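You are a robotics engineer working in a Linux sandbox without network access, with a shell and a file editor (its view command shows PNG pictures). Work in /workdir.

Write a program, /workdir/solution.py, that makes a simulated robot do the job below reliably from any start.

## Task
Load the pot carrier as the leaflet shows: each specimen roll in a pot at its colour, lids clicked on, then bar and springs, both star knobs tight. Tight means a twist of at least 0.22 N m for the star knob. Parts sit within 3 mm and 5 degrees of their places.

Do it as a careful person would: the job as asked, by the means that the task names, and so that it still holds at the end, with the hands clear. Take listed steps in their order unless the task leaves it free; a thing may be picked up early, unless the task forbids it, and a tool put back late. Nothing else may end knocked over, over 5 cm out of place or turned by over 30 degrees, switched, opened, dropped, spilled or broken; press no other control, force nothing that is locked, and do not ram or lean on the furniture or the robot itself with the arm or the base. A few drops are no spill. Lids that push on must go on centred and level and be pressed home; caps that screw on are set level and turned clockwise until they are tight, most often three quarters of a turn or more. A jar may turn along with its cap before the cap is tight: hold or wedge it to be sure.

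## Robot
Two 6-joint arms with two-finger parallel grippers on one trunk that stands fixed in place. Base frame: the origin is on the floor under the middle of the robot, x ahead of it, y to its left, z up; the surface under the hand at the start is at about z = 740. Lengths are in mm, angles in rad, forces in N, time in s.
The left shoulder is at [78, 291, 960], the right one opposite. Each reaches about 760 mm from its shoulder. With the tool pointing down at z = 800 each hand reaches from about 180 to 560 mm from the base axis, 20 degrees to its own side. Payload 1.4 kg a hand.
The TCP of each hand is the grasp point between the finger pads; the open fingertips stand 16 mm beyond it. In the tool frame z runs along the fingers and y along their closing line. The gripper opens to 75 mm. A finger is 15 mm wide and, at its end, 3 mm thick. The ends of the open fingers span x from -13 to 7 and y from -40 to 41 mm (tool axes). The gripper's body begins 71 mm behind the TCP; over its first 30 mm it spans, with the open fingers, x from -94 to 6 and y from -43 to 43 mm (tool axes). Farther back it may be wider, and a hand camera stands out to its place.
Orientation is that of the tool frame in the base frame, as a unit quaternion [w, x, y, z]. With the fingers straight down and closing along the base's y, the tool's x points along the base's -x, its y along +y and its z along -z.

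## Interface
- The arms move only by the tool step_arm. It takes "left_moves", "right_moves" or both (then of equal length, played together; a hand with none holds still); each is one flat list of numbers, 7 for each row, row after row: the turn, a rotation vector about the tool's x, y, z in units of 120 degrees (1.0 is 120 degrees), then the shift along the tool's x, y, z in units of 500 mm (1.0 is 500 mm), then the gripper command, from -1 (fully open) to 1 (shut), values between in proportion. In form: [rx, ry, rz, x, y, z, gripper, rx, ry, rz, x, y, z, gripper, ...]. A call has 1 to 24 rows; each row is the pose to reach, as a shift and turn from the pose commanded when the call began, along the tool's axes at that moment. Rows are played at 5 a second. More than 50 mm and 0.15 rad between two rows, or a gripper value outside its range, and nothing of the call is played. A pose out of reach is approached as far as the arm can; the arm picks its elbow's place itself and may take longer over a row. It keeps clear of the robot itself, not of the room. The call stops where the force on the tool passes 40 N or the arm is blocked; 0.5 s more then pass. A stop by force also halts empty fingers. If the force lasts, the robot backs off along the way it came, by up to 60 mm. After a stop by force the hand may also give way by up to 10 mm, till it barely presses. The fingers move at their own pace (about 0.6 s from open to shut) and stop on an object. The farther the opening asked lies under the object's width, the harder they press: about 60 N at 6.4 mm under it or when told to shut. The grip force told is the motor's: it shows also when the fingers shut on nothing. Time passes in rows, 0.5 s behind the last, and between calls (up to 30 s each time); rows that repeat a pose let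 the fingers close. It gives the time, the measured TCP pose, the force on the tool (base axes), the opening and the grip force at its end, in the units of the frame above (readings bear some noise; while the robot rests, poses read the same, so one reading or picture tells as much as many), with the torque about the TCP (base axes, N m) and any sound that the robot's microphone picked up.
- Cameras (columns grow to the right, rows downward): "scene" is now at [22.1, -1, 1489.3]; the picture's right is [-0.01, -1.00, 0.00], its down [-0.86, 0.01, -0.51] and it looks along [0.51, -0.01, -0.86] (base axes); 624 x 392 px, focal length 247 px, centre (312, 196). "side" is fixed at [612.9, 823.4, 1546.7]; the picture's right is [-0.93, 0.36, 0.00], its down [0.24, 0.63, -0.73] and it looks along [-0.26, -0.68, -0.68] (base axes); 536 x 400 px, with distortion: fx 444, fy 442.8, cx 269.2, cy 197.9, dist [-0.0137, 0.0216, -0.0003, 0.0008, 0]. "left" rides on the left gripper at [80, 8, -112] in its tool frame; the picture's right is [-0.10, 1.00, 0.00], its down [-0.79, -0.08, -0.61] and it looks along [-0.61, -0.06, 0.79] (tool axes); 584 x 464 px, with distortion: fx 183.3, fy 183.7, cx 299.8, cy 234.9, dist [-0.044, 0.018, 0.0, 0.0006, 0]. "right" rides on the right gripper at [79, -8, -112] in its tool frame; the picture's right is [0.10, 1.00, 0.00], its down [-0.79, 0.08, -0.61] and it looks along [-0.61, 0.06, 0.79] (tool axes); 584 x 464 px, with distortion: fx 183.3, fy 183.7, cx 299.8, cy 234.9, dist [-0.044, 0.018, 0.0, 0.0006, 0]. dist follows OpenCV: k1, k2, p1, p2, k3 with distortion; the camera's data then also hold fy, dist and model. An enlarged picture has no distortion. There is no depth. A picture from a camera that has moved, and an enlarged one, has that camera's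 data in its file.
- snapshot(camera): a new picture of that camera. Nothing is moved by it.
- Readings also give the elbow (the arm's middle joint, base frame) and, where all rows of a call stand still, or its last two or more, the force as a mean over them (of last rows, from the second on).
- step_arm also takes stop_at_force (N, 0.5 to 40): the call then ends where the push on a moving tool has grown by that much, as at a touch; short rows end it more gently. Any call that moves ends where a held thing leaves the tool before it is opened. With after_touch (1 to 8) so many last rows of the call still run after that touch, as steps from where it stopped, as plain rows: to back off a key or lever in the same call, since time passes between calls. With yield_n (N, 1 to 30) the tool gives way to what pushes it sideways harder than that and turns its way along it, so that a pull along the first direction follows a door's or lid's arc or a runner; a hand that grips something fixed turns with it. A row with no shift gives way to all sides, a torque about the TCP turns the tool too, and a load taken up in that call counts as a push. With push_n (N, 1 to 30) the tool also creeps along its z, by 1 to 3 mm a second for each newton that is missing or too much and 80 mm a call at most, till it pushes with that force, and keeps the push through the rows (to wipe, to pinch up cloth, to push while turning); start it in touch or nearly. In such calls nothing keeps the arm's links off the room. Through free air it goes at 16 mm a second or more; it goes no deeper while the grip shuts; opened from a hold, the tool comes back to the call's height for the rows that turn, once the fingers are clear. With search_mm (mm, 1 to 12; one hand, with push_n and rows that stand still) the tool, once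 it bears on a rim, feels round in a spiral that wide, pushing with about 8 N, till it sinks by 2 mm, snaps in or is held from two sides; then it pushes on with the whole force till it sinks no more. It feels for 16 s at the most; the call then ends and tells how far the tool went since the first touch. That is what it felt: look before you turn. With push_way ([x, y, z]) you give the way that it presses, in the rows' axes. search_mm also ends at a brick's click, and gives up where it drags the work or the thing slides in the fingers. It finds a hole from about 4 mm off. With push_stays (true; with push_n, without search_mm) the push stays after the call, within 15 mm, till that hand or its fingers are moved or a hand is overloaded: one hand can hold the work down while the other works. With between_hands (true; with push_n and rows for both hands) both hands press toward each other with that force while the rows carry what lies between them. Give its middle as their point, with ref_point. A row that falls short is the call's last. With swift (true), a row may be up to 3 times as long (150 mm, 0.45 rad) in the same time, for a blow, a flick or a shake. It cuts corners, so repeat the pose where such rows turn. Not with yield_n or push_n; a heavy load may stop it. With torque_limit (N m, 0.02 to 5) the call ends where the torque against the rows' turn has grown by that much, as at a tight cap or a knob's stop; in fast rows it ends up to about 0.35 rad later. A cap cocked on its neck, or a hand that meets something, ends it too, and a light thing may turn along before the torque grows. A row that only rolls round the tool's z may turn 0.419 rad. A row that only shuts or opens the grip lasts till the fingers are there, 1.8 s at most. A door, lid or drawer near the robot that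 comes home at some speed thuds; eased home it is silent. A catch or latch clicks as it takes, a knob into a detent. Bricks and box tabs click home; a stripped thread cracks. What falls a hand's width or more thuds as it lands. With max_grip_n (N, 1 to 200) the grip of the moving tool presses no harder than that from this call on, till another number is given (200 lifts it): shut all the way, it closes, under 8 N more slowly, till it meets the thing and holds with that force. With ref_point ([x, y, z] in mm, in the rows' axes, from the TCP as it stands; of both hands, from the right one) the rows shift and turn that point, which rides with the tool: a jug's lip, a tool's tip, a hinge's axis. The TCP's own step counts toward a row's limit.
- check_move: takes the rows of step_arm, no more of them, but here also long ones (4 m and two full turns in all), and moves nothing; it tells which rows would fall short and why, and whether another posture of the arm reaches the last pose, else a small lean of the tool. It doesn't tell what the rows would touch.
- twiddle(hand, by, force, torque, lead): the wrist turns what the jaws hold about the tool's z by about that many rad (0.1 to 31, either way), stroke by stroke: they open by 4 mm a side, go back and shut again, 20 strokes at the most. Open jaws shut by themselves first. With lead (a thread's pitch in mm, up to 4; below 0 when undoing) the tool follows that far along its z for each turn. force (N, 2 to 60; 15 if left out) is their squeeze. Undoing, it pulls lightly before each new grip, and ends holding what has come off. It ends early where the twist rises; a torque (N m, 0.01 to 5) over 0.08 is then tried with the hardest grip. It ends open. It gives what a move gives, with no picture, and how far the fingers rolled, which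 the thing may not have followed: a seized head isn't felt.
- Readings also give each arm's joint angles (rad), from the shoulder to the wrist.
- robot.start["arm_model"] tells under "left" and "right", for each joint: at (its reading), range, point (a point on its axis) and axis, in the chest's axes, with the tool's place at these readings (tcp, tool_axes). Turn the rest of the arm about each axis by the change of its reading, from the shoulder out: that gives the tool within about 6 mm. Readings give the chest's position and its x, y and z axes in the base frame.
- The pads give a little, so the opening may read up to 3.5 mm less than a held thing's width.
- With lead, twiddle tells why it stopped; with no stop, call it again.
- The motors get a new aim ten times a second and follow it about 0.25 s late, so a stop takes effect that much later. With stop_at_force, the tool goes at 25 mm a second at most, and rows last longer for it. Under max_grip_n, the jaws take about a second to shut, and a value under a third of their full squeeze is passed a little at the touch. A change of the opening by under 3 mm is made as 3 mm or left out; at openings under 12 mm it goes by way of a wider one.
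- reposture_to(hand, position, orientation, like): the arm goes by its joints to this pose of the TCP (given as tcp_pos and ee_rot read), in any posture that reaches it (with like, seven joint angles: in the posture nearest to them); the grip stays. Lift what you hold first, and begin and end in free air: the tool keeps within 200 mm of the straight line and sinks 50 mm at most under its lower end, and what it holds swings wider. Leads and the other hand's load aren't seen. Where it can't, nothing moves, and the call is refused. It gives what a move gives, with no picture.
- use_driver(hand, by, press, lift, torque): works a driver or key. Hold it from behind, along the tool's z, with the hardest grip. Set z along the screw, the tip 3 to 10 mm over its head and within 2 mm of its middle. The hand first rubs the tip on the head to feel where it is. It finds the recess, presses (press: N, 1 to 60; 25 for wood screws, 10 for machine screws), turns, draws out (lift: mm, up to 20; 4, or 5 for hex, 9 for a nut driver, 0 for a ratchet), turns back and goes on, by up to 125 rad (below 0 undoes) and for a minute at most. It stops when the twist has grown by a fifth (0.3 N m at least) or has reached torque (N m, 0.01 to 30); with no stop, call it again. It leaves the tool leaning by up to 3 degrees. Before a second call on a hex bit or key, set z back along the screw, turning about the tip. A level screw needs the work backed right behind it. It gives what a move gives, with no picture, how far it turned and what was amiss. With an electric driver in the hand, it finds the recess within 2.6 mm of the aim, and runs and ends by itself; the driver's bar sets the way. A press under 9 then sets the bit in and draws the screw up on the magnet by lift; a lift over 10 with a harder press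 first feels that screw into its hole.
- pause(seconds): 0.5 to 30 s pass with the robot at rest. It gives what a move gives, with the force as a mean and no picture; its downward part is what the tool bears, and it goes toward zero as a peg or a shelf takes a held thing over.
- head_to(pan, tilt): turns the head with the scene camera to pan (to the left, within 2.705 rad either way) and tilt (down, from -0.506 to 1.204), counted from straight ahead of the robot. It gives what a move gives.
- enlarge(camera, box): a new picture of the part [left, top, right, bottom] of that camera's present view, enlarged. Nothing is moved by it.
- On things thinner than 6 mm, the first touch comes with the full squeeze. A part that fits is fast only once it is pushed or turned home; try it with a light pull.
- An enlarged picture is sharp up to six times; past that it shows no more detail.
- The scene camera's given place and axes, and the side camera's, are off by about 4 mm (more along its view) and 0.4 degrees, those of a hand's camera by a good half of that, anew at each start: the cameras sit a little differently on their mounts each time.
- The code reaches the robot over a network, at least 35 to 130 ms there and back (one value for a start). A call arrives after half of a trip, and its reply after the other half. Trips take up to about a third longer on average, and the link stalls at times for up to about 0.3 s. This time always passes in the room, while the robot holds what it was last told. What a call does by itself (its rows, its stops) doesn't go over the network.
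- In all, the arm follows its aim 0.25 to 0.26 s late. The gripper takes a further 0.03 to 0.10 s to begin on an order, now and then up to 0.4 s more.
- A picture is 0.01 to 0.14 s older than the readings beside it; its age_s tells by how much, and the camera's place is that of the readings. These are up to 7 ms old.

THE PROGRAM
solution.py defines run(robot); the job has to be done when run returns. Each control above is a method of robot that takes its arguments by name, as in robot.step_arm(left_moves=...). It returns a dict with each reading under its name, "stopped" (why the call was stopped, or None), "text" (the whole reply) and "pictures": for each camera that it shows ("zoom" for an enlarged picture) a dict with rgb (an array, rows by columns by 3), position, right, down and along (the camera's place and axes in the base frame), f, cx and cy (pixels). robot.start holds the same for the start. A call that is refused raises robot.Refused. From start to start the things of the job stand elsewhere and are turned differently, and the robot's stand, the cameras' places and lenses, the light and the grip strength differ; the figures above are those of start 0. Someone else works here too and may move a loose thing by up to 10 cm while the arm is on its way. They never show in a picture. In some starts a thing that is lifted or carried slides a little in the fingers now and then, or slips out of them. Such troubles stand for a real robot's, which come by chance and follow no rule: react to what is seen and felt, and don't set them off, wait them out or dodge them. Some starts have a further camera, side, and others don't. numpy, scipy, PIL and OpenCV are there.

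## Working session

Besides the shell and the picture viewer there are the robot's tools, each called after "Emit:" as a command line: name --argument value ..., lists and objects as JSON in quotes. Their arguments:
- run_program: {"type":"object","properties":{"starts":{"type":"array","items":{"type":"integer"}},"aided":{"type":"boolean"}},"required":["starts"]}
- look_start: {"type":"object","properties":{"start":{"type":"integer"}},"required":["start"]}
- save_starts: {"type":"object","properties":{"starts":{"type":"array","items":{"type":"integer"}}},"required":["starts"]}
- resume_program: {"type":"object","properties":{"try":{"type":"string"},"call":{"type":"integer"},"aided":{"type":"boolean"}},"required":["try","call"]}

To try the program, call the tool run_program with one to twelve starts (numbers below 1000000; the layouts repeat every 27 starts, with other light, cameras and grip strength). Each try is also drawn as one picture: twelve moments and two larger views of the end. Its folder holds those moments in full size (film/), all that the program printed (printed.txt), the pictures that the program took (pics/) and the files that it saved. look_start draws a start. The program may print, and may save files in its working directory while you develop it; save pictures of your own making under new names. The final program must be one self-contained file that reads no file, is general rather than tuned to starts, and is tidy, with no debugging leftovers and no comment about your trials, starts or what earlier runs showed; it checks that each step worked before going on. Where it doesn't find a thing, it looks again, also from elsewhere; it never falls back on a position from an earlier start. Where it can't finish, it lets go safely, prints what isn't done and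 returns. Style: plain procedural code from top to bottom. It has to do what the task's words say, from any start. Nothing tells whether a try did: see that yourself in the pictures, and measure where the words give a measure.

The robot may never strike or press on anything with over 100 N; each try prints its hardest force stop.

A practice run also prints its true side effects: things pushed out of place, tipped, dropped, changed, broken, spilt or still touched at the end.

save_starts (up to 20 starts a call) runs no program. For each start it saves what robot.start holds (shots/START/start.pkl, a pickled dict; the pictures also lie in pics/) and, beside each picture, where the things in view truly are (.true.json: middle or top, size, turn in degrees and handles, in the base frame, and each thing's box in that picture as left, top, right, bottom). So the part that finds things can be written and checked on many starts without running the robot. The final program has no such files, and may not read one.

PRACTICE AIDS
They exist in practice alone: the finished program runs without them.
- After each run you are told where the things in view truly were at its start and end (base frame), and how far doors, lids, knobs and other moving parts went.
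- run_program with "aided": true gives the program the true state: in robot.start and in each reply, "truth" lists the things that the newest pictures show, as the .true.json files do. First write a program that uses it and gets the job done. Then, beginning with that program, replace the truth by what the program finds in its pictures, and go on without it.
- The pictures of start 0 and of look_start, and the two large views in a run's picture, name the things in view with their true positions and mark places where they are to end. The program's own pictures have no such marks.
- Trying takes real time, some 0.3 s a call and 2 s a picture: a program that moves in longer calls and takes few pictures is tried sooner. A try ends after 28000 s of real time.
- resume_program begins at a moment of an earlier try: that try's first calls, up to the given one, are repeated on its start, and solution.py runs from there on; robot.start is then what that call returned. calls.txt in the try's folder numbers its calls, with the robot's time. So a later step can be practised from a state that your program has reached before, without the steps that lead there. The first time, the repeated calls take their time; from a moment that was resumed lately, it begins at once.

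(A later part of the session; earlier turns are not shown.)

View /workdir/m.png

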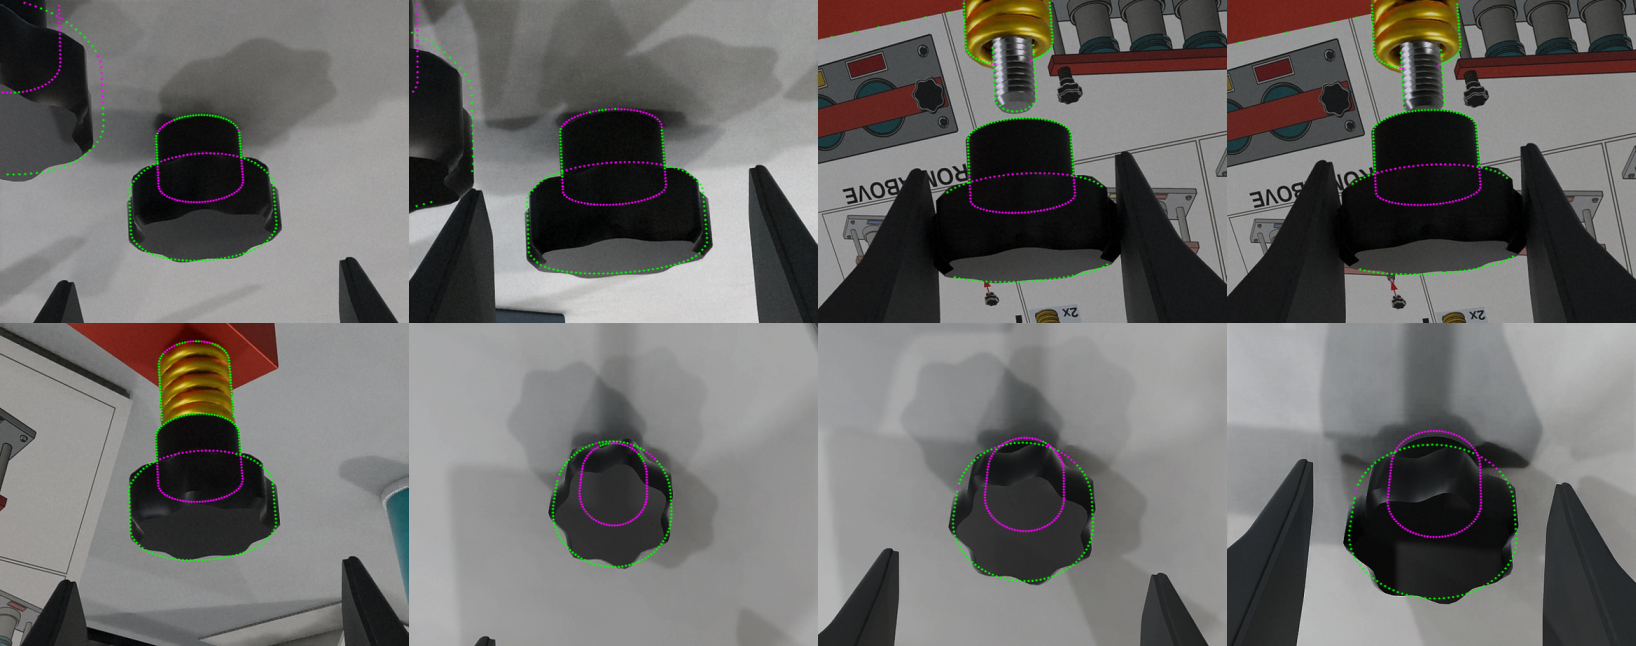

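Emit:
run_program --starts '[100,101,102,103,104,105,106,107,108,109,110,111]'

```text
start 100: the program ran to its end; ended at 2238 s after 1637 calls; force stops 0; side effects: none; picture: runs/016_start100/film.png
truly, at the start (base frame, mm): small test pot middle [539.0, 262.0, 780.0], turned -116.0 degrees; red specimen roll middle [358.0, 176.0, 772.0], turned -30.0 degrees; small test pot middle [430.0, 193.0, 780.0], turned -84.0 degrees; yellow specimen roll middle [382.0, 332.0, 772.0], turned -90.0 degrees; small test pot middle [608.0, 342.0, 780.0], turned 162.0 degrees; green specimen roll middle [348.0, 54.0, 772.0], turned -80.0 degrees; small test pot middle [625.0, 185.0, 780.0], turned 69.0 degrees; blue specimen roll middle [506.0, 179.0, 772.0], turned -120.0 degrees; clamp bar middle [447.0, -55.0, 747.0], turned 97.0 degrees; clamp spring middle [403.0, -270.0, 750.0], turned -124.0 degrees; clamp spring middle [432.0, -362.0, 750.0], turned -104.0 degrees; test pot lid middle [537.0, -264.0, 748.0], turned -122.0 degrees; test pot lid middle [655.0, -494.0, 748.0], turned -76.0 degrees; test pot lid middle [622.0, -213.0, 748.0], turned -102.0 degrees; test pot lid middle [757.0, -344.0, 748.0], turned -84.0 degrees; star knob middle [373.0, -346.0, 752.0], turned -113.0 degrees
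truly, at the end (base frame, mm): small test pot middle [549.0, -86.0, 792.0], turned -155.0 degrees; red specimen roll middle [545.0, 59.0, 788.0], turned -23.0 degrees; small test pot middle [549.0, -158.0, 792.0], turned 179.0 degrees; yellow specimen roll middle [548.0, -10.0, 788.0], turned -128.0 degrees; small test pot middle [549.0, -14.0, 792.0], turned 107.0 degrees; green specimen roll middle [549.0, -86.0, 788.0], turned -107.0 degrees; small test pot middle [549.0, 58.0, 792.0], turned 5.0 degrees; blue specimen roll middle [548.0, -158.0, 788.0], turned -170.0 degrees; clamp bar middle [550.0, -49.0, 846.0], turned 90.0 degrees; clamp spring middle [551.0, 115.0, 863.0], turned -63.0 degrees; clamp spring middle [550.0, -215.0, 863.0], turned -84.0 degrees; test pot lid middle [549.0, -14.0, 831.0], turned -162.0 degrees; test pot lid middle [549.0, 58.0, 831.0], turned -20.0 degrees; test pot lid middle [549.0, -158.0, 831.0], turned -41.0 degrees; test pot lid middle [549.0, -86.0, 831.0], turned -49.0 degrees; star knob middle [550.0, 115.0, 886.0], turned -50.0 degrees
Mishap: the fingers did not get round the lid 1
Mishap: the fingers did not get round the lid 1
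Mishap: the fingers did not get round the lid 1
Mishap: the fingers did not get round the lid 1
Mishap: the knob 1 is not on its post
The carrier is loaded.

start 101: the program ran to its end; ended at 122 s after 207 calls; force stops 0; side effects: none; picture: runs/016_start101/film.png
truly, at the start (base frame, mm): small test pot middle [489.0, 482.0, 780.0], turned 21.0 degrees; red specimen roll middle [405.0, 226.0, 772.0], turned 179.0 degrees; small test pot middle [515.0, 301.0, 780.0], turned 124.0 degrees; yellow specimen roll middle [391.0, 537.0, 772.0], turned -142.0 degrees; small test pot middle [636.0, 395.0, 780.0], turned -33.0 degrees; green specimen roll middle [344.0, 111.0, 772.0], turned -63.0 degrees; small test pot middle [676.0, 306.0, 780.0], turned 40.0 degrees; blue specimen roll middle [363.0, 424.0, 772.0], turned -47.0 degrees; clamp bar middle [428.0, -1.0, 747.0], turned -98.0 degrees; clamp spring middle [387.0, -225.0, 750.0], turned -84.0 degrees; clamp spring middle [391.0, -339.0, 750.0], turned 92.0 degrees; test pot lid middle [637.0, -86.0, 748.0], turned -67.0 degrees; test pot lid middle [515.0, -364.0, 748.0], turned -171.0 degrees; test pot lid middle [534.0, -179.0, 748.0], turned -98.0 degrees; test pot lid middle [636.0, -212.0, 748.0], turned 92.0 degrees; star knob middle [437.0, -281.0, 752.0], turned -91.0 degrees
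truly, at the end (base frame, mm): small test pot middle [489.0, 482.0, 780.0], turned 21.0 degrees; red specimen roll middle [405.0, 226.0, 772.0], turned 179.0 degrees; small test pot middle [515.0, 301.0, 780.0], turned 124.0 degrees; yellow specimen roll middle [391.0, 537.0, 772.0], turned -142.0 degrees; small test pot middle [636.0, 395.0, 780.0], turned -33.0 degrees; green specimen roll middle [344.0, 111.0, 772.0], turned -63.0 degrees; small test pot middle [676.0, 306.0, 780.0], turned 40.0 degrees; blue specimen roll middle [363.0, 424.0, 772.0], turned -47.0 degrees; clamp bar middle [428.0, -1.0, 747.0], turned -98.0 degrees; clamp spring middle [387.0, -225.0, 750.0], turned -84.0 degrees; clamp spring middle [391.0, -339.0, 750.0], turned 92.0 degrees; test pot lid middle [637.0, -86.0, 748.0], turned -67.0 degrees; test pot lid middle [515.0, -364.0, 748.0], turned -171.0 degrees; test pot lid middle [534.0, -179.0, 748.0], turned -98.0 degrees; test pot lid middle [636.0, -212.0, 748.0], turned 92.0 degrees; star knob middle [437.0, -281.0, 752.0], turned -91.0 degrees
Mishap: cannot find: red roll
Mishap: cannot find: red roll
Mishap: cannot find: red roll
Mishap: cannot find: red roll
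Mishap: cannot find: red roll
Not done: pot 1 of 4 is not loaded; pot 2 of 4 is not loaded; pot 3 of 4 is not loaded; pot 4 of 4 is not loaded; roll 1 of 4 is not loaded; roll 2 of 4 is not loaded; roll 3 of 4 is not loaded; roll 4 of 4 is not loaded; lid 1 of 4 is not loaded; lid 1 of 4 is not fastened; lid 2 of 4 is not loaded; lid 2 of 4 is not fastened; lid 3 of 4 is not loaded; lid 3 of 4 is not fastened; lid 4 of 4 is not loaded; lid 4 of 4 is not fastened; bar 1 of 1 is not loaded; spring 1 of 2 is not loaded; spring 2 of 2 is not loaded; knob 1 of 2 is not loaded; knob 1 of 2 is not fastened; knob 2 of 2 is not loaded; knob 2 of 2 is not fastened

start 102: the program ran to its end; ended at 466 s after 315 calls; force stops 0; side effects: none; picture: runs/016_start102/film.png
truly, at the start (base frame, mm): small test pot middle [463.0, 465.0, 780.0], turned 131.0 degrees; red specimen roll middle [352.0, 364.0, 772.0], turned 60.0 degrees; small test pot middle [467.0, 375.0, 780.0], turned -16.0 degrees; yellow specimen roll middle [360.0, 459.0, 772.0], turned -9.0 degrees; small test pot middle [702.0, 440.0, 780.0], turned -84.0 degrees; green specimen roll middle [383.0, 299.0, 772.0], turned -120.0 degrees; small test pot middle [589.0, 230.0, 780.0], turned -132.0 degrees; blue specimen roll middle [275.0, 438.0, 772.0], turned 106.0 degrees; clamp bar middle [333.0, 25.0, 747.0], turned -99.0 degrees; clamp spring middle [359.0, -223.0, 750.0], turned -95.0 degrees; clamp spring middle [283.0, -360.0, 750.0], turned 96.0 degrees; test pot lid middle [507.0, -260.0, 748.0], turned -3.0 degrees; test pot lid middle [531.0, -350.0, 748.0], turned 100.0 degrees; test pot lid middle [622.0, -152.0, 748.0], turned 8.0 degrees; test pot lid middle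 [652.0, -231.0, 748.0], turned -90.0 degrees; star knob middle [332.0, -271.0, 752.0], turned -162.0 degrees
truly, at the end (base frame, mm): small test pot middle [500.0, 15.0, 792.0], turned 51.0 degrees; red specimen roll middle [352.0, 364.0, 772.0], turned 60.0 degrees; small test pot middle [500.0, -58.0, 792.0], turned -89.0 degrees; yellow specimen roll middle [360.0, 459.0, 772.0], turned -9.0 degrees; small test pot middle [592.0, 399.0, 763.0], turned -70.0 degrees; green specimen roll middle [383.0, 299.0, 772.0], turned -120.0 degrees; small test pot middle [500.0, 86.0, 792.0], turned 174.0 degrees; blue specimen roll middle [275.0, 438.0, 772.0], turned 106.0 degrees; clamp bar middle [333.0, 25.0, 747.0], turned -99.0 degrees; clamp spring middle [359.0, -223.0, 750.0], turned -95.0 degrees; clamp spring middle [283.0, -360.0, 750.0], turned 96.0 degrees; test pot lid middle [507.0, -260.0, 748.0], turned -3.0 degrees; test pot lid middle [531.0, -350.0, 748.0], turned 100.0 degrees; test pot lid middle [622.0, -152.0, 748.0], turned 8.0 degrees; test pot lid middle [652.0, -231.0, 748.0], turned -90.0 degrees; star knob middle [332.0, -271.0, 752.0], turned -162.0 degrees
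Mishap: the left arm was stopped on its way
Mishap: the left arm was stopped on its way
Mishap: the pot 3 is not where it was
Mishap: the pot 3 is not where it was
Mishap: the pot 3 is not where it was
Mishap: the pot 3 is not where it was
Not done: pot 4 of 4 is not loaded; roll 1 of 4 is not loaded; roll 2 of 4 is not loaded; roll 3 of 4 is not loaded; roll 4 of 4 is not loaded; lid 1 of 4 is not loaded; lid 1 of 4 is not fastened; lid 2 of 4 is not loaded; lid 2 of 4 is not fastened; lid 3 of 4 is not loaded; lid 3 of 4 is not fastened; lid 4 of 4 is not loaded; lid 4 of 4 is not fastened; bar 1 of 1 is not loaded; spring 1 of 2 is not loaded; spring 2 of 2 is not loaded; knob 1 of 2 is not loaded; knob 1 of 2 is not fastened; knob 2 of 2 is not loaded; knob 2 of 2 is not fastened

start 103: the program ran to its end; ended at 924 s after 658 calls; force stops 0; side effects: none; picture: runs/016_start103/film.png
truly, at the start (base frame, mm): small test pot middle [430.0, 302.0, 780.0], turned -154.0 degrees; red specimen roll middle [229.0, 79.0, 772.0], turned -107.0 degrees; small test pot middle [453.0, 169.0, 780.0], turned -60.0 degrees; yellow specimen roll middle [273.0, 368.0, 772.0], turned 171.0 degrees; small test pot middle [509.0, 321.0, 780.0], turned 54.0 degrees; green specimen roll middle [263.0, 199.0, 772.0], turned 137.0 degrees; small test pot middle [604.0, 155.0, 780.0], turned 157.0 degrees; blue specimen roll middle [331.0, 272.0, 772.0], turned -159.0 degrees; clamp bar middle [352.0, -41.0, 747.0], turned -97.0 degrees; clamp spring middle [318.0, -281.0, 750.0], turned -151.0 degrees; clamp spring middle [254.0, -379.0, 750.0], turned 127.0 degrees; test pot lid middle [550.0, -144.0, 748.0], turned 61.0 degrees; test pot lid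 middle [379.0, -365.0, 748.0], turned 147.0 degrees; test pot lid middle [514.0, -264.0, 748.0], turned -42.0 degrees; test pot lid middle [484.0, -405.0, 748.0], turned 14.0 degrees; star knob middle [234.0, -296.0, 752.0], turned 70.0 degrees
truly, at the end (base frame, mm): small test pot middle [449.0, -158.0, 792.0], turned 156.0 degrees; red specimen roll middle [446.0, 60.0, 788.0], turned -86.0 degrees; small test pot middle [450.0, 58.0, 792.0], turned -176.0 degrees; yellow specimen roll middle [450.0, -13.0, 788.0], turned 76.0 degrees; small test pot middle [450.0, -85.0, 792.0], turned -6.0 degrees; green specimen roll middle [454.0, -84.0, 788.0], turned 98.0 degrees; small test pot middle [451.0, -14.0, 792.0], turned 120.0 degrees; blue specimen roll middle [450.0, -155.0, 788.0], turned -179.0 degrees; clamp bar middle [352.0, -41.0, 747.0], turned -97.0 degrees; clamp spring middle [318.0, -281.0, 750.0], turned -151.0 degrees; clamp spring middle [254.0, -379.0, 750.0], turned 127.0 degrees; test pot lid middle [550.0, -144.0, 748.0], turned 61.0 degrees; test pot lid middle [450.0, 58.0, 831.0], turned -151.0 degrees; test pot lid middle [514.0, -264.0, 748.0], turned -42.0 degrees; test pot lid middle [484.0, -405.0, 748.0], turned 14.0 degrees; star knob middle [234.0, -296.0, 752.0], turned 70.0 degrees
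Mishap: the lid 1 is not where it was
Mishap: the lid 2 is not where it was
Mishap: the lid 2 is not where it was
Mishap: the lid 2 is not where it was
Mishap: the lid 2 is not where it was
Mishap: the fingers did not get round the lid 2
Not done: lid 2 of 4 is not loaded; lid 2 of 4 is not fastened; lid 3 of 4 is not loaded; lid 3 of 4 is not fastened; lid 4 of 4 is not loaded; lid 4 of 4 is not fastened; bar 1 of 1 is not loaded; spring 1 of 2 is not loaded; spring 2 of 2 is not loaded; knob 1 of 2 is not loaded; knob 1 of 2 is not fastened; knob 2 of 2 is not loaded; knob 2 of 2 is not fastened

start 104: the program ran to its end; ended at 150 s after 208 calls; force stops 0; side effects: none; picture: runs/016_start104/film.png
truly, at the start (base frame, mm): small test pot middle [180.0, 653.0, 780.0], turned 101.0 degrees; red specimen roll middle [166.0, 457.0, 772.0], turned -97.0 degrees; small test pot middle [191.0, 539.0, 780.0], turned -79.0 degrees; yellow specimen roll middle [127.0, 494.0, 772.0], turned -132.0 degrees; small test pot middle [309.0, 751.0, 780.0], turned 173.0 degrees; green specimen roll middle [284.0, 522.0, 772.0], turned 22.0 degrees; small test pot middle [428.0, 550.0, 780.0], turned 138.0 degrees; blue specimen roll middle [83.0, 564.0, 772.0], turned 169.0 degrees; clamp bar middle [375.0, 255.0, 747.0], turned -39.0 degrees; clamp spring middle [547.0, 59.0, 750.0], turned -121.0 degrees; clamp spring middle [628.0, 58.0, 750.0], turned 31.0 degrees; test pot lid middle [566.0, 192.0, 748.0], turned 5.0 degrees; test pot lid middle [706.0, 94.0, 748.0], turned 48.0 degrees; test pot lid middle [759.0, 354.0, 748.0], turned 174.0 degrees; test pot lid middle [742.0, 191.0, 748.0], turned 91.0 degrees; star knob middle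 [624.0, 128.0, 752.0], turned -128.0 degrees
truly, at the end (base frame, mm): small test pot middle [180.0, 653.0, 780.0], turned 101.0 degrees; red specimen roll middle [166.0, 457.0, 772.0], turned -97.0 degrees; small test pot middle [191.0, 539.0, 780.0], turned -79.0 degrees; yellow specimen roll middle [127.0, 494.0, 772.0], turned -132.0 degrees; small test pot middle [309.0, 751.0, 780.0], turned 173.0 degrees; green specimen roll middle [284.0, 522.0, 772.0], turned 22.0 degrees; small test pot middle [428.0, 550.0, 780.0], turned 138.0 degrees; blue specimen roll middle [83.0, 564.0, 772.0], turned 169.0 degrees; clamp bar middle [375.0, 255.0, 747.0], turned -39.0 degrees; clamp spring middle [547.0, 59.0, 750.0], turned -121.0 degrees; clamp spring middle [628.0, 58.0, 750.0], turned 31.0 degrees; test pot lid middle [566.0, 192.0, 748.0], turned 5.0 degrees; test pot lid middle [706.0, 94.0, 748.0], turned 48.0 degrees; test pot lid middle [759.0, 354.0, 748.0], turned 174.0 degrees; test pot lid middle [742.0, 191.0, 748.0], turned 91.0 degrees; star knob middle [624.0, 128.0, 752.0], turned -128.0 degrees
Mishap: cannot find: red roll, yellow roll, blue roll
Mishap: cannot find: red roll, yellow roll, blue roll
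Mishap: cannot find: red roll, yellow roll, blue roll
Mishap: cannot find: red roll, yellow roll, blue roll
Mishap: cannot find: red roll, yellow roll, blue roll
Not done: pot 1 of 4 is not loaded; pot 2 of 4 is not loaded; pot 3 of 4 is not loaded; pot 4 of 4 is not loaded; roll 1 of 4 is not loaded; roll 2 of 4 is not loaded; roll 3 of 4 is not loaded; roll 4 of 4 is not loaded; lid 1 of 4 is not loaded; lid 1 of 4 is not fastened; lid 2 of 4 is not loaded; lid 2 of 4 is not fastened; lid 3 of 4 is not loaded; lid 3 of 4 is not fastened; lid 4 of 4 is not loaded; lid 4 of 4 is not fastened; bar 1 of 1 is not loaded; spring 1 of 2 is not loaded; spring 2 of 2 is not loaded; knob 1 of 2 is not loaded; knob 1 of 2 is not fastened; knob 2 of 2 is not loaded; knob 2 of 2 is not fastened

start 105: the program ran to its end; ended at 1 s after 6 calls; force stops 0; side effects: none; picture: runs/016_start105/film.png
truly, at the start (base frame, mm): small test pot middle [388.0, 320.0, 780.0], turned -169.0 degrees; red specimen roll middle [291.0, 235.0, 772.0], turned -135.0 degrees; small test pot middle [543.0, 172.0, 780.0], turned -83.0 degrees; yellow specimen roll middle [411.0, 387.0, 772.0], turned -43.0 degrees; small test pot middle [440.0, 230.0, 780.0], turned 72.0 degrees; green specimen roll middle [352.0, 138.0, 772.0], turned -41.0 degrees; small test pot middle [583.0, 261.0, 780.0], turned 171.0 degrees; blue specimen roll middle [357.0, 219.0, 772.0], turned 176.0 degrees; clamp bar middle [336.0, -85.0, 747.0], turned -84.0 degrees; clamp spring middle [267.0, -257.0, 750.0], turned 87.0 degrees; clamp spring middle [302.0, -450.0, 750.0], turned -129.0 degrees; test pot lid middle [428.0, -262.0, 748.0], turned -71.0 degrees; test pot lid middle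 [440.0, -464.0, 748.0], turned 62.0 degrees; test pot lid middle [663.0, -305.0, 748.0], turned -144.0 degrees; test pot lid middle [554.0, -475.0, 748.0], turned -154.0 degrees; star knob middle [460.0, -387.0, 752.0], turned -73.0 degrees
truly, at the end (base frame, mm): small test pot middle [388.0, 320.0, 780.0], turned -169.0 degrees; red specimen roll middle [291.0, 235.0, 772.0], turned -135.0 degrees; small test pot middle [543.0, 172.0, 780.0], turned -83.0 degrees; yellow specimen roll middle [411.0, 387.0, 772.0], turned -43.0 degrees; small test pot middle [440.0, 230.0, 780.0], turned 72.0 degrees; green specimen roll middle [352.0, 138.0, 772.0], turned -41.0 degrees; small test pot middle [583.0, 261.0, 780.0], turned 171.0 degrees; blue specimen roll middle [357.0, 219.0, 772.0], turned 176.0 degrees; clamp bar middle [336.0, -85.0, 747.0], turned -84.0 degrees; clamp spring middle [267.0, -257.0, 750.0], turned 87.0 degrees; clamp spring middle [302.0, -450.0, 750.0], turned -129.0 degrees; test pot lid middle [428.0, -262.0, 748.0], turned -71.0 degrees; test pot lid middle [440.0, -464.0, 748.0], turned 62.0 degrees; test pot lid middle [663.0, -305.0, 748.0], turned -144.0 degrees; test pot lid middle [554.0, -475.0, 748.0], turned -154.0 degrees; star knob middle [460.0, -387.0, 752.0], turned -73.0 degrees
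Mishap: -1.0026666666666664 is not a number from -1 to 1
Mishap: -1.0026666666666664 is not a number from -1 to 1
Mishap: -1.0026666666666664 is not a number from -1 to 1
Mishap: -1.0026666666666664 is not a number from -1 to 1
Mishap: -1.0026666666666664 is not a number from -1 to 1
Could not clear the hands: -1.0026666666666664 is not a number from -1 to 1
Not done: pot 1 of 4 is not loaded; pot 2 of 4 is not loaded; pot 3 of 4 is not loaded; pot 4 of 4 is not loaded; roll 1 of 4 is not loaded; roll 2 of 4 is not loaded; roll 3 of 4 is not loaded; roll 4 of 4 is not loaded; lid 1 of 4 is not loaded; lid 1 of 4 is not fastened; lid 2 of 4 is not loaded; lid 2 of 4 is not fastened; lid 3 of 4 is not loaded; lid 3 of 4 is not fastened; lid 4 of 4 is not loaded; lid 4 of 4 is not fastened; bar 1 of 1 is not loaded; spring 1 of 2 is not loaded; spring 2 of 2 is not loaded; knob 1 of 2 is not loaded; knob 1 of 2 is not fastened; knob 2 of 2 is not loaded; knob 2 of 2 is not fastened

start 106: the program ran to its end; ended at 2260 s after 1585 calls; force stops 0; side effects: none; picture: runs/016_start106/film.png
truly, at the start (base frame, mm): small test pot middle [476.0, 412.0, 780.0], turned -101.0 degrees; red specimen roll middle [321.0, 369.0, 772.0], turned -121.0 degrees; small test pot middle [497.0, 324.0, 780.0], turned 22.0 degrees; yellow specimen roll middle [377.0, 443.0, 772.0], turned 163.0 degrees; small test pot middle [632.0, 419.0, 780.0], turned 54.0 degrees; green specimen roll middle [559.0, 200.0, 772.0], turned -16.0 degrees; small test pot middle [722.0, 305.0, 780.0], turned 77.0 degrees; blue specimen roll middle [301.0, 290.0, 772.0], turned -62.0 degrees; clamp bar middle [363.0, 86.0, 747.0], turned -92.0 degrees; clamp spring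 middle [373.0, -310.0, 750.0], turned 55.0 degrees; clamp spring middle [312.0, -218.0, 750.0], turned 2.0 degrees; test pot lid middle [400.0, -222.0, 748.0], turned -142.0 degrees; test pot lid middle [439.0, -351.0, 748.0], turned 58.0 degrees; test pot lid middle [596.0, -128.0, 748.0], turned -145.0 degrees; test pot lid middle [675.0, -298.0, 748.0], turned 81.0 degrees; star knob middle [301.0, -163.0, 752.0], turned -68.0 degrees
truly, at the end (base frame, mm): small test pot middle [501.0, -57.0, 792.0], turned -179.0 degrees; red specimen roll middle [500.0, 160.0, 788.0], turned -179.0 degrees; small test pot middle [500.0, 14.0, 792.0], turned -38.0 degrees; yellow specimen roll middle [497.0, 90.0, 788.0], turned 117.0 degrees; small test pot middle [500.0, 87.0, 792.0], turned -8.0 degrees; green specimen roll middle [499.0, 14.0, 788.0], turned -47.0 degrees; small test pot middle [499.0, 159.0, 792.0], turned 143.0 degrees; blue specimen roll middle [501.0, -57.0, 788.0], turned -64.0 degrees; clamp bar middle [500.0, 50.0, 846.0], turned -90.0 degrees; clamp spring middle [500.0, 214.0, 863.0], turned 138.0 degrees; clamp spring middle [501.0, -115.0, 863.0], turned 61.0 degrees; test pot lid middle [499.0, 159.0, 831.0], turned -54.0 degrees; test pot lid middle [500.0, 87.0, 831.0], turned 96.0 degrees; test pot lid middle [500.0, 14.0, 831.0], turned -128.0 degrees; test pot lid middle [501.0, -57.0, 831.0], turned 158.0 degrees; star knob middle [500.0, 215.0, 886.0], turned 14.0 degrees
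The carrier is loaded.

start 107: the program ran to its end; ended at 2002 s after 1512 calls; force stops 0; side effects: none; picture: runs/016_start107/film.png
truly, at the start (base frame, mm): small test pot middle [580.0, 288.0, 780.0], turned -72.0 degrees; red specimen roll middle [277.0, 126.0, 772.0], turned 174.0 degrees; small test pot middle [503.0, 214.0, 780.0], turned -107.0 degrees; yellow specimen roll middle [400.0, 325.0, 772.0], turned -122.0 degrees; small test pot middle [500.0, 316.0, 780.0], turned -20.0 degrees; green specimen roll middle [430.0, 66.0, 772.0], turned 21.0 degrees; small test pot middle [645.0, 176.0, 780.0], turned -169.0 degrees; blue specimen roll middle [341.0, 139.0, 772.0], turned -174.0 degrees; clamp bar middle [339.0, -100.0, 747.0], turned -102.0 degrees; clamp spring middle [275.0, -327.0, 750.0], turned 131.0 degrees; clamp spring middle [322.0, -361.0, 750.0], turned -39.0 degrees; test pot lid middle [464.0, -297.0, 748.0], turned 74.0 degrees; test pot lid middle [481.0, -448.0, 748.0], turned 175.0 degrees; test pot lid middle [583.0, -280.0, 748.0], turned 90.0 degrees; test pot lid middle [595.0, -390.0, 748.0], turned 165.0 degrees; star knob middle [386.0, -334.0, 752.0], turned -28.0 degrees
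truly, at the end (base frame, mm): small test pot middle [500.0, -14.0, 792.0], turned -124.0 degrees; red specimen roll middle [495.0, 61.0, 788.0], turned 160.0 degrees; small test pot middle [500.0, -86.0, 792.0], turned -150.0 degrees; yellow specimen roll middle [497.0, -12.0, 788.0], turned -162.0 degrees; small test pot middle [500.0, -158.0, 792.0], turned -68.0 degrees; green specimen roll middle [498.0, -89.0, 788.0], turned 26.0 degrees; small test pot middle [499.0, 58.0, 792.0], turned -108.0 degrees; blue specimen roll middle [497.0, -160.0, 788.0], turned 177.0 degrees; clamp bar middle [501.0, -50.0, 846.0], turned -90.0 degrees; clamp spring middle [501.0, 115.0, 863.0], turned -118.0 degrees; clamp spring middle [499.0, -215.0, 863.0], turned -16.0 degrees; test pot lid middle [499.0, 58.0, 831.0], turned 114.0 degrees; test pot lid middle [500.0, -158.0, 831.0], turned -26.0 degrees; test pot lid middle [500.0, -14.0, 831.0], turned 127.0 degrees; test pot lid middle [500.0, -86.0, 831.0], turned -142.0 degrees; star knob middle [500.0, 115.0, 886.0], turned 12.0 degrees
The carrier is loaded.

start 108: the program ran to its end; ended at 2436 s after 1851 calls; force stops 0; side effects: none; picture: runs/016_start108/film.png
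truly, at the start (base frame, mm): small test pot middle [455.0, 440.0, 780.0], turned 69.0 degrees; red specimen roll middle [485.0, 345.0, 772.0], turned -11.0 degrees; small test pot middle [507.0, 268.0, 780.0], turned 36.0 degrees; yellow specimen roll middle [360.0, 475.0, 772.0], turned -159.0 degrees; small test pot middle [592.0, 364.0, 780.0], turned 97.0 degrees; green specimen roll middle [357.0, 135.0, 772.0], turned 60.0 degrees; small test pot middle [649.0, 248.0, 780.0], turned 128.0 degrees; blue specimen roll middle [407.0, 334.0, 772.0], turned 175.0 degrees; clamp bar middle [427.0, 21.0, 747.0], turned -96.0 degrees; clamp spring middle [377.0, -193.0, 750.0], turned 92.0 degrees; clamp spring middle [360.0, -364.0, 750.0], turned 80.0 degrees; test pot lid middle [534.0, -224.0, 748.0], turned -101.0 degrees; test pot lid middle [500.0, -312.0, 748.0], turned -79.0 degrees; test pot lid middle [679.0, -77.0, 748.0], turned -33.0 degrees; test pot lid middle [697.0, -282.0, 748.0], turned -75.0 degrees; star knob middle [373.0, -266.0, 752.0], turned -22.0 degrees
truly, at the end (base frame, mm): small test pot middle [549.0, -36.0, 792.0], turned 1.0 degrees; red specimen roll middle [548.0, 107.0, 788.0], turned -31.0 degrees; small test pot middle [549.0, -108.0, 792.0], turned -1.0 degrees; small test pot middle [550.0, 36.0, 792.0], turned 36.0 degrees; green specimen roll middle [549.0, -39.0, 788.0], turned 33.0 degrees; small test pot middle [549.0, 108.0, 792.0], turned 179.0 degrees; blue specimen roll middle [548.0, -106.0, 788.0], turned 140.0 degrees; clamp bar middle [549.0, 0.0, 846.0], turned -90.0 degrees; clamp spring middle [549.0, 165.0, 863.0], turned 130.0 degrees; clamp spring middle [549.0, -165.0, 863.0], turned 108.0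 degrees; test pot lid middle [549.0, -36.0, 831.0], turned -136.0 degrees; test pot lid middle [549.0, 108.0, 831.0], turned -38.0 degrees; test pot lid middle [549.0, -108.0, 831.0], turned -122.0 degrees; test pot lid middle [550.0, 36.0, 831.0], turned -43.0 degrees; star knob middle [550.0, 165.0, 886.0], turned 51.0 degrees; star knob middle [550.0, -165.0, 886.0], turned -10.0 degrees
Mishap: the pot 4 is not where it was
The carrier is loaded.

start 109: the program ran to its end; ended at 2558 s after 1821 calls; force stops 0; side effects: none; picture: runs/016_start109/film.png
truly, at the start (base frame, mm): small test pot middle [430.0, 377.0, 780.0], turned 20.0 degrees; red specimen roll middle [448.0, 250.0, 772.0], turned 49.0 degrees; small test pot middle [552.0, 318.0, 780.0], turned 106.0 degrees; yellow specimen roll middle [364.0, 435.0, 772.0], turned -45.0 degrees; small test pot middle [649.0, 472.0, 780.0], turned 141.0 degrees; green specimen roll middle [392.0, 180.0, 772.0], turned 59.0 degrees; small test pot middle [630.0, 276.0, 780.0], turned -27.0 degrees; blue specimen roll middle [369.0, 307.0, 772.0], turned -135.0 degrees; clamp bar middle [453.0, 24.0, 747.0], turned -89.0 degrees; clamp spring middle [360.0, -181.0, 750.0], turned -82.0 degrees; clamp spring middle [350.0, -233.0, 750.0], turned 12.0 degrees; test pot lid middle [519.0, -226.0, 748.0], turned 105.0 degrees; test pot lid middle [468.0, -350.0, 748.0], turned 3.0 degrees; test pot lid middle [649.0, -250.0, 748.0], turned -157.0 degrees; test pot lid middle [719.0, -396.0, 748.0], turned 132.0 degrees; star knob middle [431.0, -219.0, 752.0], turned 16.0 degrees
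truly, at the end (base frame, mm): small test pot middle [550.0, -58.0, 792.0], turned -27.0 degrees; red specimen roll middle [548.0, 154.0, 788.0], turned 55.0 degrees; small test pot middle [549.0, 14.0, 792.0], turned 57.0 degrees; yellow specimen roll middle [545.0, 86.0, 788.0], turned -93.0 degrees; small test pot middle [550.0, 158.0, 792.0], turned -178.0 degrees; green specimen roll middle [549.0, 16.0, 788.0], turned 50.0 degrees; small test pot middle [549.0, 86.0, 792.0], turned -65.0 degrees; blue specimen roll middle [550.0, -54.0, 788.0], turned -171.0 degrees; clamp bar middle [550.0, 51.0, 846.0], turned -90.0 degrees; clamp spring middle [551.0, 215.0, 863.0], turned -34.0 degrees; clamp spring middle [550.0, -115.0, 863.0], turned 21.0 degrees; test pot lid middle [550.0, 158.0, 831.0], turned -169.0 degrees; test pot lid middle [549.0, 86.0, 831.0], turned 97.0 degrees; test pot lid middle [549.0, 14.0, 831.0], turned -129.0 degrees; test pot lid middle [550.0, -58.0, 831.0], turned 102.0 degrees; star knob middle [550.0, 215.0, 886.0], turned 91.0 degrees
Mishap: the fingers did not get round the lid 3
Mishap: the fingers did not get round the lid 3
Mishap: the fingers did not get round the lid 3
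Mishap: the fingers did not get round the lid 3
Mishap: the fingers did not get round the lid 1
Mishap: the fingers did not get round the lid 2
Mishap: the fingers did not get round the lid 4
Mishap: the fingers did not get round the lid 4
The carrier is loaded.

start 110: the program ran to its end; ended at 245 s after 250 calls; force stops 0; side effects: none; picture: runs/016_start110/film.png
truly, at the start (base frame, mm): small test pot middle [504.0, 453.0, 780.0], turned -80.0 degrees; red specimen roll middle [329.0, 345.0, 772.0], turned -94.0 degrees; small test pot middle [439.0, 380.0, 780.0], turned 178.0 degrees; yellow specimen roll middle [266.0, 537.0, 772.0], turned 88.0 degrees; small test pot middle [607.0, 385.0, 780.0], turned 146.0 degrees; green specimen roll middle [493.0, 300.0, 772.0], turned -43.0 degrees; small test pot middle [551.0, 151.0, 780.0], turned 102.0 degrees; blue specimen roll middle [379.0, 269.0, 772.0], turned -86.0 degrees; clamp bar middle [283.0, 96.0, 747.0], turned -79.0 degrees; clamp spring middle [230.0, -241.0, 750.0], turned -57.0 degrees; clamp spring middle [393.0, -199.0, 750.0], turned -109.0 degrees; test pot lid middle [324.0, -166.0, 748.0], turned -87.0 degrees; test pot lid middle [523.0, -225.0, 748.0], turned -74.0 degrees; test pot lid middle [585.0, -74.0, 748.0], turned -118.0 degrees; test pot lid middle [629.0, -260.0, 748.0], turned -35.0 degrees; star knob middle [251.0, -133.0, 752.0], turned -74.0 degrees
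truly, at the end (base frame, mm): small test pot middle [421.0, 329.0, 763.0], turned -148.0 degrees; red specimen roll middle [329.0, 345.0, 772.0], turned -94.0 degrees; small test pot middle [451.0, -58.0, 792.0], turned 87.0 degrees; yellow specimen roll middle [266.0, 537.0, 772.0], turned 88.0 degrees; small test pot middle [623.0, 377.0, 780.0], turned 153.0 degrees; green specimen roll middle [493.0, 300.0, 772.0], turned -43.0 degrees; small test pot middle [551.0, 151.0, 780.0], turned 102.0 degrees; blue specimen roll middle [377.0, 267.0, 772.0], turned -88.0 degrees; clamp bar middle [283.0, 96.0, 747.0], turned -79.0 degrees; clamp spring middle [230.0, -241.0, 750.0], turned -57.0 degrees; clamp spring middle [393.0, -199.0, 750.0], turned -109.0 degrees; test pot lid middle [324.0, -166.0, 748.0], turned -87.0 degrees; test pot lid middle [523.0, -225.0, 748.0], turned -74.0 degrees; test pot lid middle [585.0, -74.0, 748.0], turned -118.0 degrees; test pot lid middle [629.0, -260.0, 748.0], turned -35.0 degrees; star knob middle [251.0, -133.0, 752.0], turned -74.0 degrees
Mishap: the left arm was stopped on its way
Mishap: cannot find: pot 4
Mishap: cannot find: pot 4
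Mishap: cannot find: pot 4
Mishap: cannot find: pot 4
Not done: pot 2 of 4 is not loaded; pot 3 of 4 is not loaded; pot 4 of 4 is not loaded; roll 1 of 4 is not loaded; roll 2 of 4 is not loaded; roll 3 of 4 is not loaded; roll 4 of 4 is not loaded; lid 1 of 4 is not loaded; lid 1 of 4 is not fastened; lid 2 of 4 is not loaded; lid 2 of 4 is not fastened; lid 3 of 4 is not loaded; lid 3 of 4 is not fastened; lid 4 of 4 is not loaded; lid 4 of 4 is not fastened; bar 1 of 1 is not loaded; spring 1 of 2 is not loaded; spring 2 of 2 is not loaded; knob 1 of 2 is not loaded; knob 1 of 2 is not fastened; knob 2 of 2 is not loaded; knob 2 of 2 is not fastened

start 111: the program ran to its end; ended at 231 s after 108 calls; force stops 0; side effects: none; picture: runs/016_start111/film.png
truly, at the start (base frame, mm): small test pot middle [595.0, 323.0, 780.0], turned -150.0 degrees; red specimen roll middle [436.0, 94.0, 772.0], turned 1.0 degrees; small test pot middle [520.0, 200.0, 780.0], turned -8.0 degrees; yellow specimen roll middle [330.0, 195.0, 772.0], turned -16.0 degrees; small test pot middle [738.0, 231.0, 780.0], turned -76.0 degrees; green specimen roll middle [334.0, 80.0, 772.0], turned 95.0 degrees; small test pot middle [638.0, 106.0, 780.0], turned 88.0 degrees; blue specimen roll middle [511.0, 114.0, 772.0], turned -74.0 degrees; clamp bar middle [417.0, -134.0, 747.0], turned -86.0 degrees; clamp spring middle [475.0, -403.0, 750.0], turned -134.0 degrees; clamp spring middle [326.0, -434.0, 750.0], turned -61.0 degrees; test pot lid middle [509.0, -312.0, 748.0], turned -108.0 degrees; test pot lid middle [537.0, -452.0, 748.0], turned -166.0 degrees; test pot lid middle [670.0, -391.0, 748.0], turned -2.0 degrees; test pot lid middle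 [790.0, -387.0, 748.0], turned 161.0 degrees; star knob middle [401.0, -399.0, 752.0], turned -164.0 degrees
truly, at the end (base frame, mm): small test pot middle [595.0, 323.0, 780.0], turned -150.0 degrees; red specimen roll middle [436.0, 94.0, 772.0], turned 1.0 degrees; small test pot middle [520.0, 200.0, 780.0], turned -8.0 degrees; yellow specimen roll middle [330.0, 195.0, 772.0], turned -16.0 degrees; small test pot middle [738.0, 231.0, 780.0], turned -76.0 degrees; green specimen roll middle [334.0, 80.0, 772.0], turned 95.0 degrees; small test pot middle [638.0, 106.0, 780.0], turned 88.0 degrees; blue specimen roll middle [511.0, 114.0, 772.0], turned -74.0 degrees; clamp bar middle [417.0, -134.0, 747.0], turned -86.0 degrees; clamp spring middle [475.0, -403.0, 750.0], turned -134.0 degrees; clamp spring middle [326.0, -434.0, 750.0], turned -61.0 degrees; test pot lid middle [509.0, -312.0, 748.0], turned -108.0 degrees; test pot lid middle [537.0, -452.0, 748.0], turned -166.0 degrees; test pot lid middle [670.0, -391.0, 748.0], turned -2.0 degrees; test pot lid middle [790.0, -387.0, 748.0], turned 161.0 degrees; star knob middle [401.0, -399.0, 752.0], turned -164.0 degrees
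Mishap: the pot 4 is not where it was
Mishap: the pot 4 is not where it was
Mishap: the pot 4 is not where it was
Mishap: the pot 4 is not where it was
Mishap: the pot 4 is not where it was
Not done: pot 1 of 4 is not loaded; pot 2 of 4 is not loaded; pot 3 of 4 is not loaded; pot 4 of 4 is not loaded; roll 1 of 4 is not loaded; roll 2 of 4 is not loaded; roll 3 of 4 is not loaded; roll 4 of 4 is not loaded; lid 1 of 4 is not loaded; lid 1 of 4 is not fastened; lid 2 of 4 is not loaded; lid 2 of 4 is not fastened; lid 3 of 4 is not loaded; lid 3 of 4 is not fastened; lid 4 of 4 is not loaded; lid 4 of 4 is not fastened; bar 1 of 1 is not loaded; spring 1 of 2 is not loaded; spring 2 of 2 is not loaded; knob 1 of 2 is not loaded; knob 1 of 2 is not fastened; knob 2 of 2 is not loaded; knob 2 of 2 is not fastened
```

```bash
cd /workdir
awk 'NR%8==1' /tmp/mem.log | head -20; for s in 100 106 107 108 109; do echo == $s; grep "over \|tightened\|stroke plan\|crack" runs/016_start$s/log.txt | cut -c1-150 | awk '/over/{n++; if(n%3!=1) next} {print}'; grep checkpoint runs/016_start$s/log.txt | tail -1; done; grep -h "heard" runs/016_*/log.txt | sed 's/.*\[\(.\)/\1/' | sort | uniq -c
```

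```text
23:59:17 263 1 0.07 0.02 0.00 1/125 3653
00:07:17 1565 29 1.35 1.89 1.10 3/156 3872
00:15:18 1377 25 1.24 1.22 1.05 6/153 3957
00:23:19 1222 21 0.77 0.74 0.87 5/148 4041
00:31:19 1227 21 0.57 0.64 0.76 1/148 4115
00:39:19 1051 17 0.23 0.33 0.56 1/144 4199
00:47:20 365 1 0.26 0.21 0.38 2/127 4447
00:55:20 297 1 0.01 0.04 0.21 1/124 4519
== 100
stroke plan -1.5 left [ 40.   -84.82  41.18]
stroke plan -1.59 left [ 35.   -84.81  41.19]
tightened knob 1 True 133.01 1765.4
stroke plan -1.99 right [ 30.   -62.96  81.04]
   over 0 [0.18, 0.12, 0.64] [-0.82  1.15 -0.34 -0.12  0.05 -0.69] None
   over 3 [0.15, -0.1, 0.75] [-0.53  1.73 -0.84 -0.12 -0.01 -0.91] None
   over 6 [0.1, -0.06, 0.91] [-1.05  1.97 -0.23 -0.13  0.06 -1.09] None
tightened knob 2 True 133.32 2224.1
checkpoint tighten_knob165 2224.1 cpu 119 rss 208
== 106
stroke plan -3.24 left [  10.   -109.64   88.36]
tightened knob 1 True 133.21 1764.2
stroke plan -2.08 right [ 25.   -48.73  95.27]
   over 0 [0.27, 0.14, 0.61] [-0.92  1.09 -1.19 -0.21 -0.08 -0.74] None
   over 3 [0.34, 0.08, 0.73] [-1.05  1.41 -1.37 -0.27 -0.13 -0.89] None
   over 6 [0.31, 0.17, 0.91] [-1.49  1.67 -1.01 -0.34 -0.13 -1.1 ] None
   over 9 [0.27, 0.22, 1.13] [-1.63  1.98 -1.28 -0.42 -0.2  -1.25] None
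tightened knob 2 True 132.96 2244.5
checkpoint tighten_knob165 2244.5 cpu 108 rss 237
== 107
stroke plan -2.16 left [ 20.   -94.77  49.23]
tightened knob 1 True 133.02 1529.6
stroke plan -2.88 right [ 15.   -78.75 101.25]
   over 0 [0.0, -0.06, 0.61] [ 0.01  1.04 -1.68 -0.12 -0.03 -0.76] None
   over 3 [0.22, -0.04, 0.93] [-0.1   0.96 -1.51 -0.11 -0.02 -0.92] None
   over 6 [0.07, 0.15, 1.03] [-0.22  1.68 -1.88 -0.22 -0.07 -1.11] None
tightened knob 2 True 132.65 1987.2
checkpoint tighten_knob165 1987.2 cpu 100 rss 217
== 108
stroke plan -1.9 left [ 35.   -86.41  57.59]
tightened knob 1 True 133.46 1915.1
stroke plan -1.59 right [ 35.   -46.31  79.69]
   over 0 [0.25, 0.19, 0.61] [ 0.04  1.92 -2.18 -0.26 -0.11 -0.81] None
   over 3 [0.27, 0.13, 0.85] [ 0.04  2.12 -2.25 -0.28 -0.13 -0.93] None
tightened knob 2 True 133.25 2421.5
checkpoint tighten_knob165 2421.5 cpu 117 rss 208
== 109
stroke plan -1.68 left [ 30.   -74.02  51.98]
tightened knob 1 True 132.9 2035.7
stroke plan -1.59 right [ 35.   -43.48  82.52]
   over 0 [-0.02, 0.09, 0.61] [-1.85  1.44 -0.32 -0.21  0.06 -0.97] None
   over 3 [0.03, 0.18, 0.71] [-1.46  1.62 -0.88 -0.21 -0.01 -1.  ] None
   over 6 [0.01, 0.17, 0.83] [-1.73  1.84 -0.73 -0.25 -0.06 -1.17] None
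   over 9 [0.17, 0.1, 1.04] [-2.19  1.84 -0.32 -0.23 -0.02 -1.26] None
tightened knob 2 True 133.54 2541.9
checkpoint tighten_knob165 2541.9 cpu 134 rss 208
     21 'heard: snap']
      1 'heard: thud']
```

```bash
cd /workdir && for s in 102 110; do echo == $s; grep -n -B14 -A3 -m2 "MISHAP" runs/016_start$s/log.txt | cut -c1-330; done
```

```text
== 102
59-   look 47 {'carrier': (0.98, 0.97), 'pot 4': (1.0, 1.0)}
60-placed pot 4 True [-1.28 -0.12  0.  ] [0. 0. 0.] 188.4
61-checkpoint load_pot36 188.4 cpu 24 rss 201
62-fetch pot 2 [581.84 231.01] 0.29 left 20 0 None
63-   way 0.44 [[483.0, 30.0, 863.0], [483.0, 30.0, 863.0], [564.0, 233.0, 876.0], [564.0, 233.0, 876.0]]
64-   look 49 {'pot 2': (1.0, 1.0)}
65-   look 51 {'pot 2': (1.0, 1.0)}
66-   settle 1 1.04
67-   look 53 {'pot 2': (1.0, 0.74)}
68-   settle 4 1.06
69-   call 153 t 206.2 left 6 {'max_grip_n': 45} F [0.1, -0.1, -0.2] M [0.01, -0.02, 0.01] w 44.9 45.8 None []
70-   yaw -30 0.07
71-   way 0.43 [[577.0, 232.0, 823.0], [577.0, 232.0, 859.0], [491.0, 89.0, 860.0], [491.0, 89.0, 860.0]]
72-   call 155 t 210.0 left 21 {} F [-2.8, 1.5, -0.5] M [0.0, -0.05, -0.02] w 0.0 38.3 stopped in row 5 (left hand): the held thing left the tool; the commanded pose is now the measured one []
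73:MISHAP the left arm was stopped on its way 210.0 {'call': 102, 'pic': 53}
74-   way 0.49 [[583.0, 231.0, 868.0], [563.0, 234.0, 976.0], [-54.0, 495.0, 1019.0], [-54.0, 495.0, 1019.0]]
75-fetch pot 2 [578.33 234.22] 0.29 left 20 0 None
76-   way 0.49 [[-56.0, 493.0, 1020.0], [-56.0, 493.0, 1020.0], [551.0, 238.0, 984.0], [561.0, 236.0, 876.0]]
--
99-   look 76 {'carrier': (0.9, 1.0), 'pot 2': (1.0, 0.98)}
100-placed pot 2 True [-1.11 -0.2   0.  ] [0. 0. 0.] 292.5
101-checkpoint load_pot-36 292.5 cpu 33 rss 201
102-fetch pot 3 [693.75 445.08] 2.15 left 45 0 None
103-   way 0.46 [[486.0, 102.0, 864.0], [486.0, 102.0, 918.0], [658.0, 437.0, 918.0], [658.0, 437.0, 864.0]]
104-   look 78 {'pot 3': (1.0, 1.0)}
105-   look 80 {'pot 3': (1.0, 1.0)}
106-   settle 0 1.5
107-   look 82 {'pot 3': (1.0, 0.95)}
108-   settle 6 2.14
109-   call 237 t 315.8 left 6 {'max_grip_n': 45} F [-1.0, -0.2, -0.5] M [-0.01, -0.03, 0.02] w 45.2 46.7 None []
110-   yaw 78 1.46
111-   way 0.46 [[684.0, 445.0, 819.0], [684.0, 445.0, 927.0], [490.0, 154.0, 927.0], [490.0, 154.0, 855.0]]
112-   call 239 t 321.6 left 24 {} F [-2.3, 0.3, -0.6] M [0.0, -0.03, -0.06] w 0.0 39.1 stopped in row 15 (left hand): the held thing left the tool; the commanded pose is now the measured one ['heard: thud']
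113:MISHAP the left arm was stopped on its way 321.6 {'call': 157, 'pic': 82}
114-   way 0.51 [[689.0, 432.0, 942.0], [650.0, 424.0, 1014.0], [-54.0, 495.0, 1019.0], [-54.0, 495.0, 1019.0]]
115-  found pot 3 False [698.32 433.15 740.  ]
116-  found pot 3 [504.69 363.13] [698.32 433.15 740.  ]
== 110
26-   look 27 {'pot 2': (1.0, 0.97)}
27-placed pot 2 True [-0.25  0.81  0.  ] [0. 0. 0.] 119.7
28-checkpoint load_pot108 119.7 cpu 18 rss 239
29-fetch pot 4 [503.53 448.01] 0.15 left 10 0 None
30-   way 0.43 [[444.0, -45.0, 864.0], [444.0, -45.0, 864.0], [495.0, 445.0, 878.0], [495.0, 445.0, 878.0]]
31-   look 29 {'pot 4': (1.0, 0.99)}
32-   look 31 {'pot 4': (1.0, 0.92)}
33-   settle 0 1.77
34-   look 33 {'pot 4': (1.0, 0.82)}
35-   settle 0 0.78
36-   call 81 t 135.9 left 6 {'max_grip_n': 45} F [0.1, -0.7, 1.0] M [-0.04, 0.03, 0.01] w 44.8 41.1 None []
37-   yaw -30 0.07
38-   way 0.46 [[499.0, 446.0, 823.0], [499.0, 446.0, 913.0], [446.0, 11.0, 913.0], [446.0, 11.0, 859.0]]
39-   call 83 t 140.8 left 24 {} F [1.4, 0.5, 0.5] M [-0.03, 0.02, -0.01] w 0.0 28.4 stopped in row 8 (left hand): the held thing left the tool; the commanded pose is now the measured one []
40:MISHAP the left arm was stopped on its way 140.8 {'call': 50, 'pic': 33}
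41-   way 0.48 [[503.0, 446.0, 915.0], [493.0, 443.0, 969.0], [-54.0, 495.0, 1019.0], [-54.0, 495.0, 1019.0]]
42-  found pot 3 [624.54 375.07] [608.37 382.78 740.  ]
43-  found pot 4 False [505.8  447.92 740.  ]
44-  found pot 4 False [505.8  447.92 740.  ]
45-  found pot 4 False [505.8  447.92 740.  ]
46-  found pot 4 False [505.8  447.92 740.  ]
47-  found pot 4 False [505.8  447.92 740.  ]
48:MISHAP cannot find: pot 4 174.3 {'call': 53, 'pic': 68}
49-  found pot 4 False None
50-  found pot 4 False None
51-  found pot 4 False None
```

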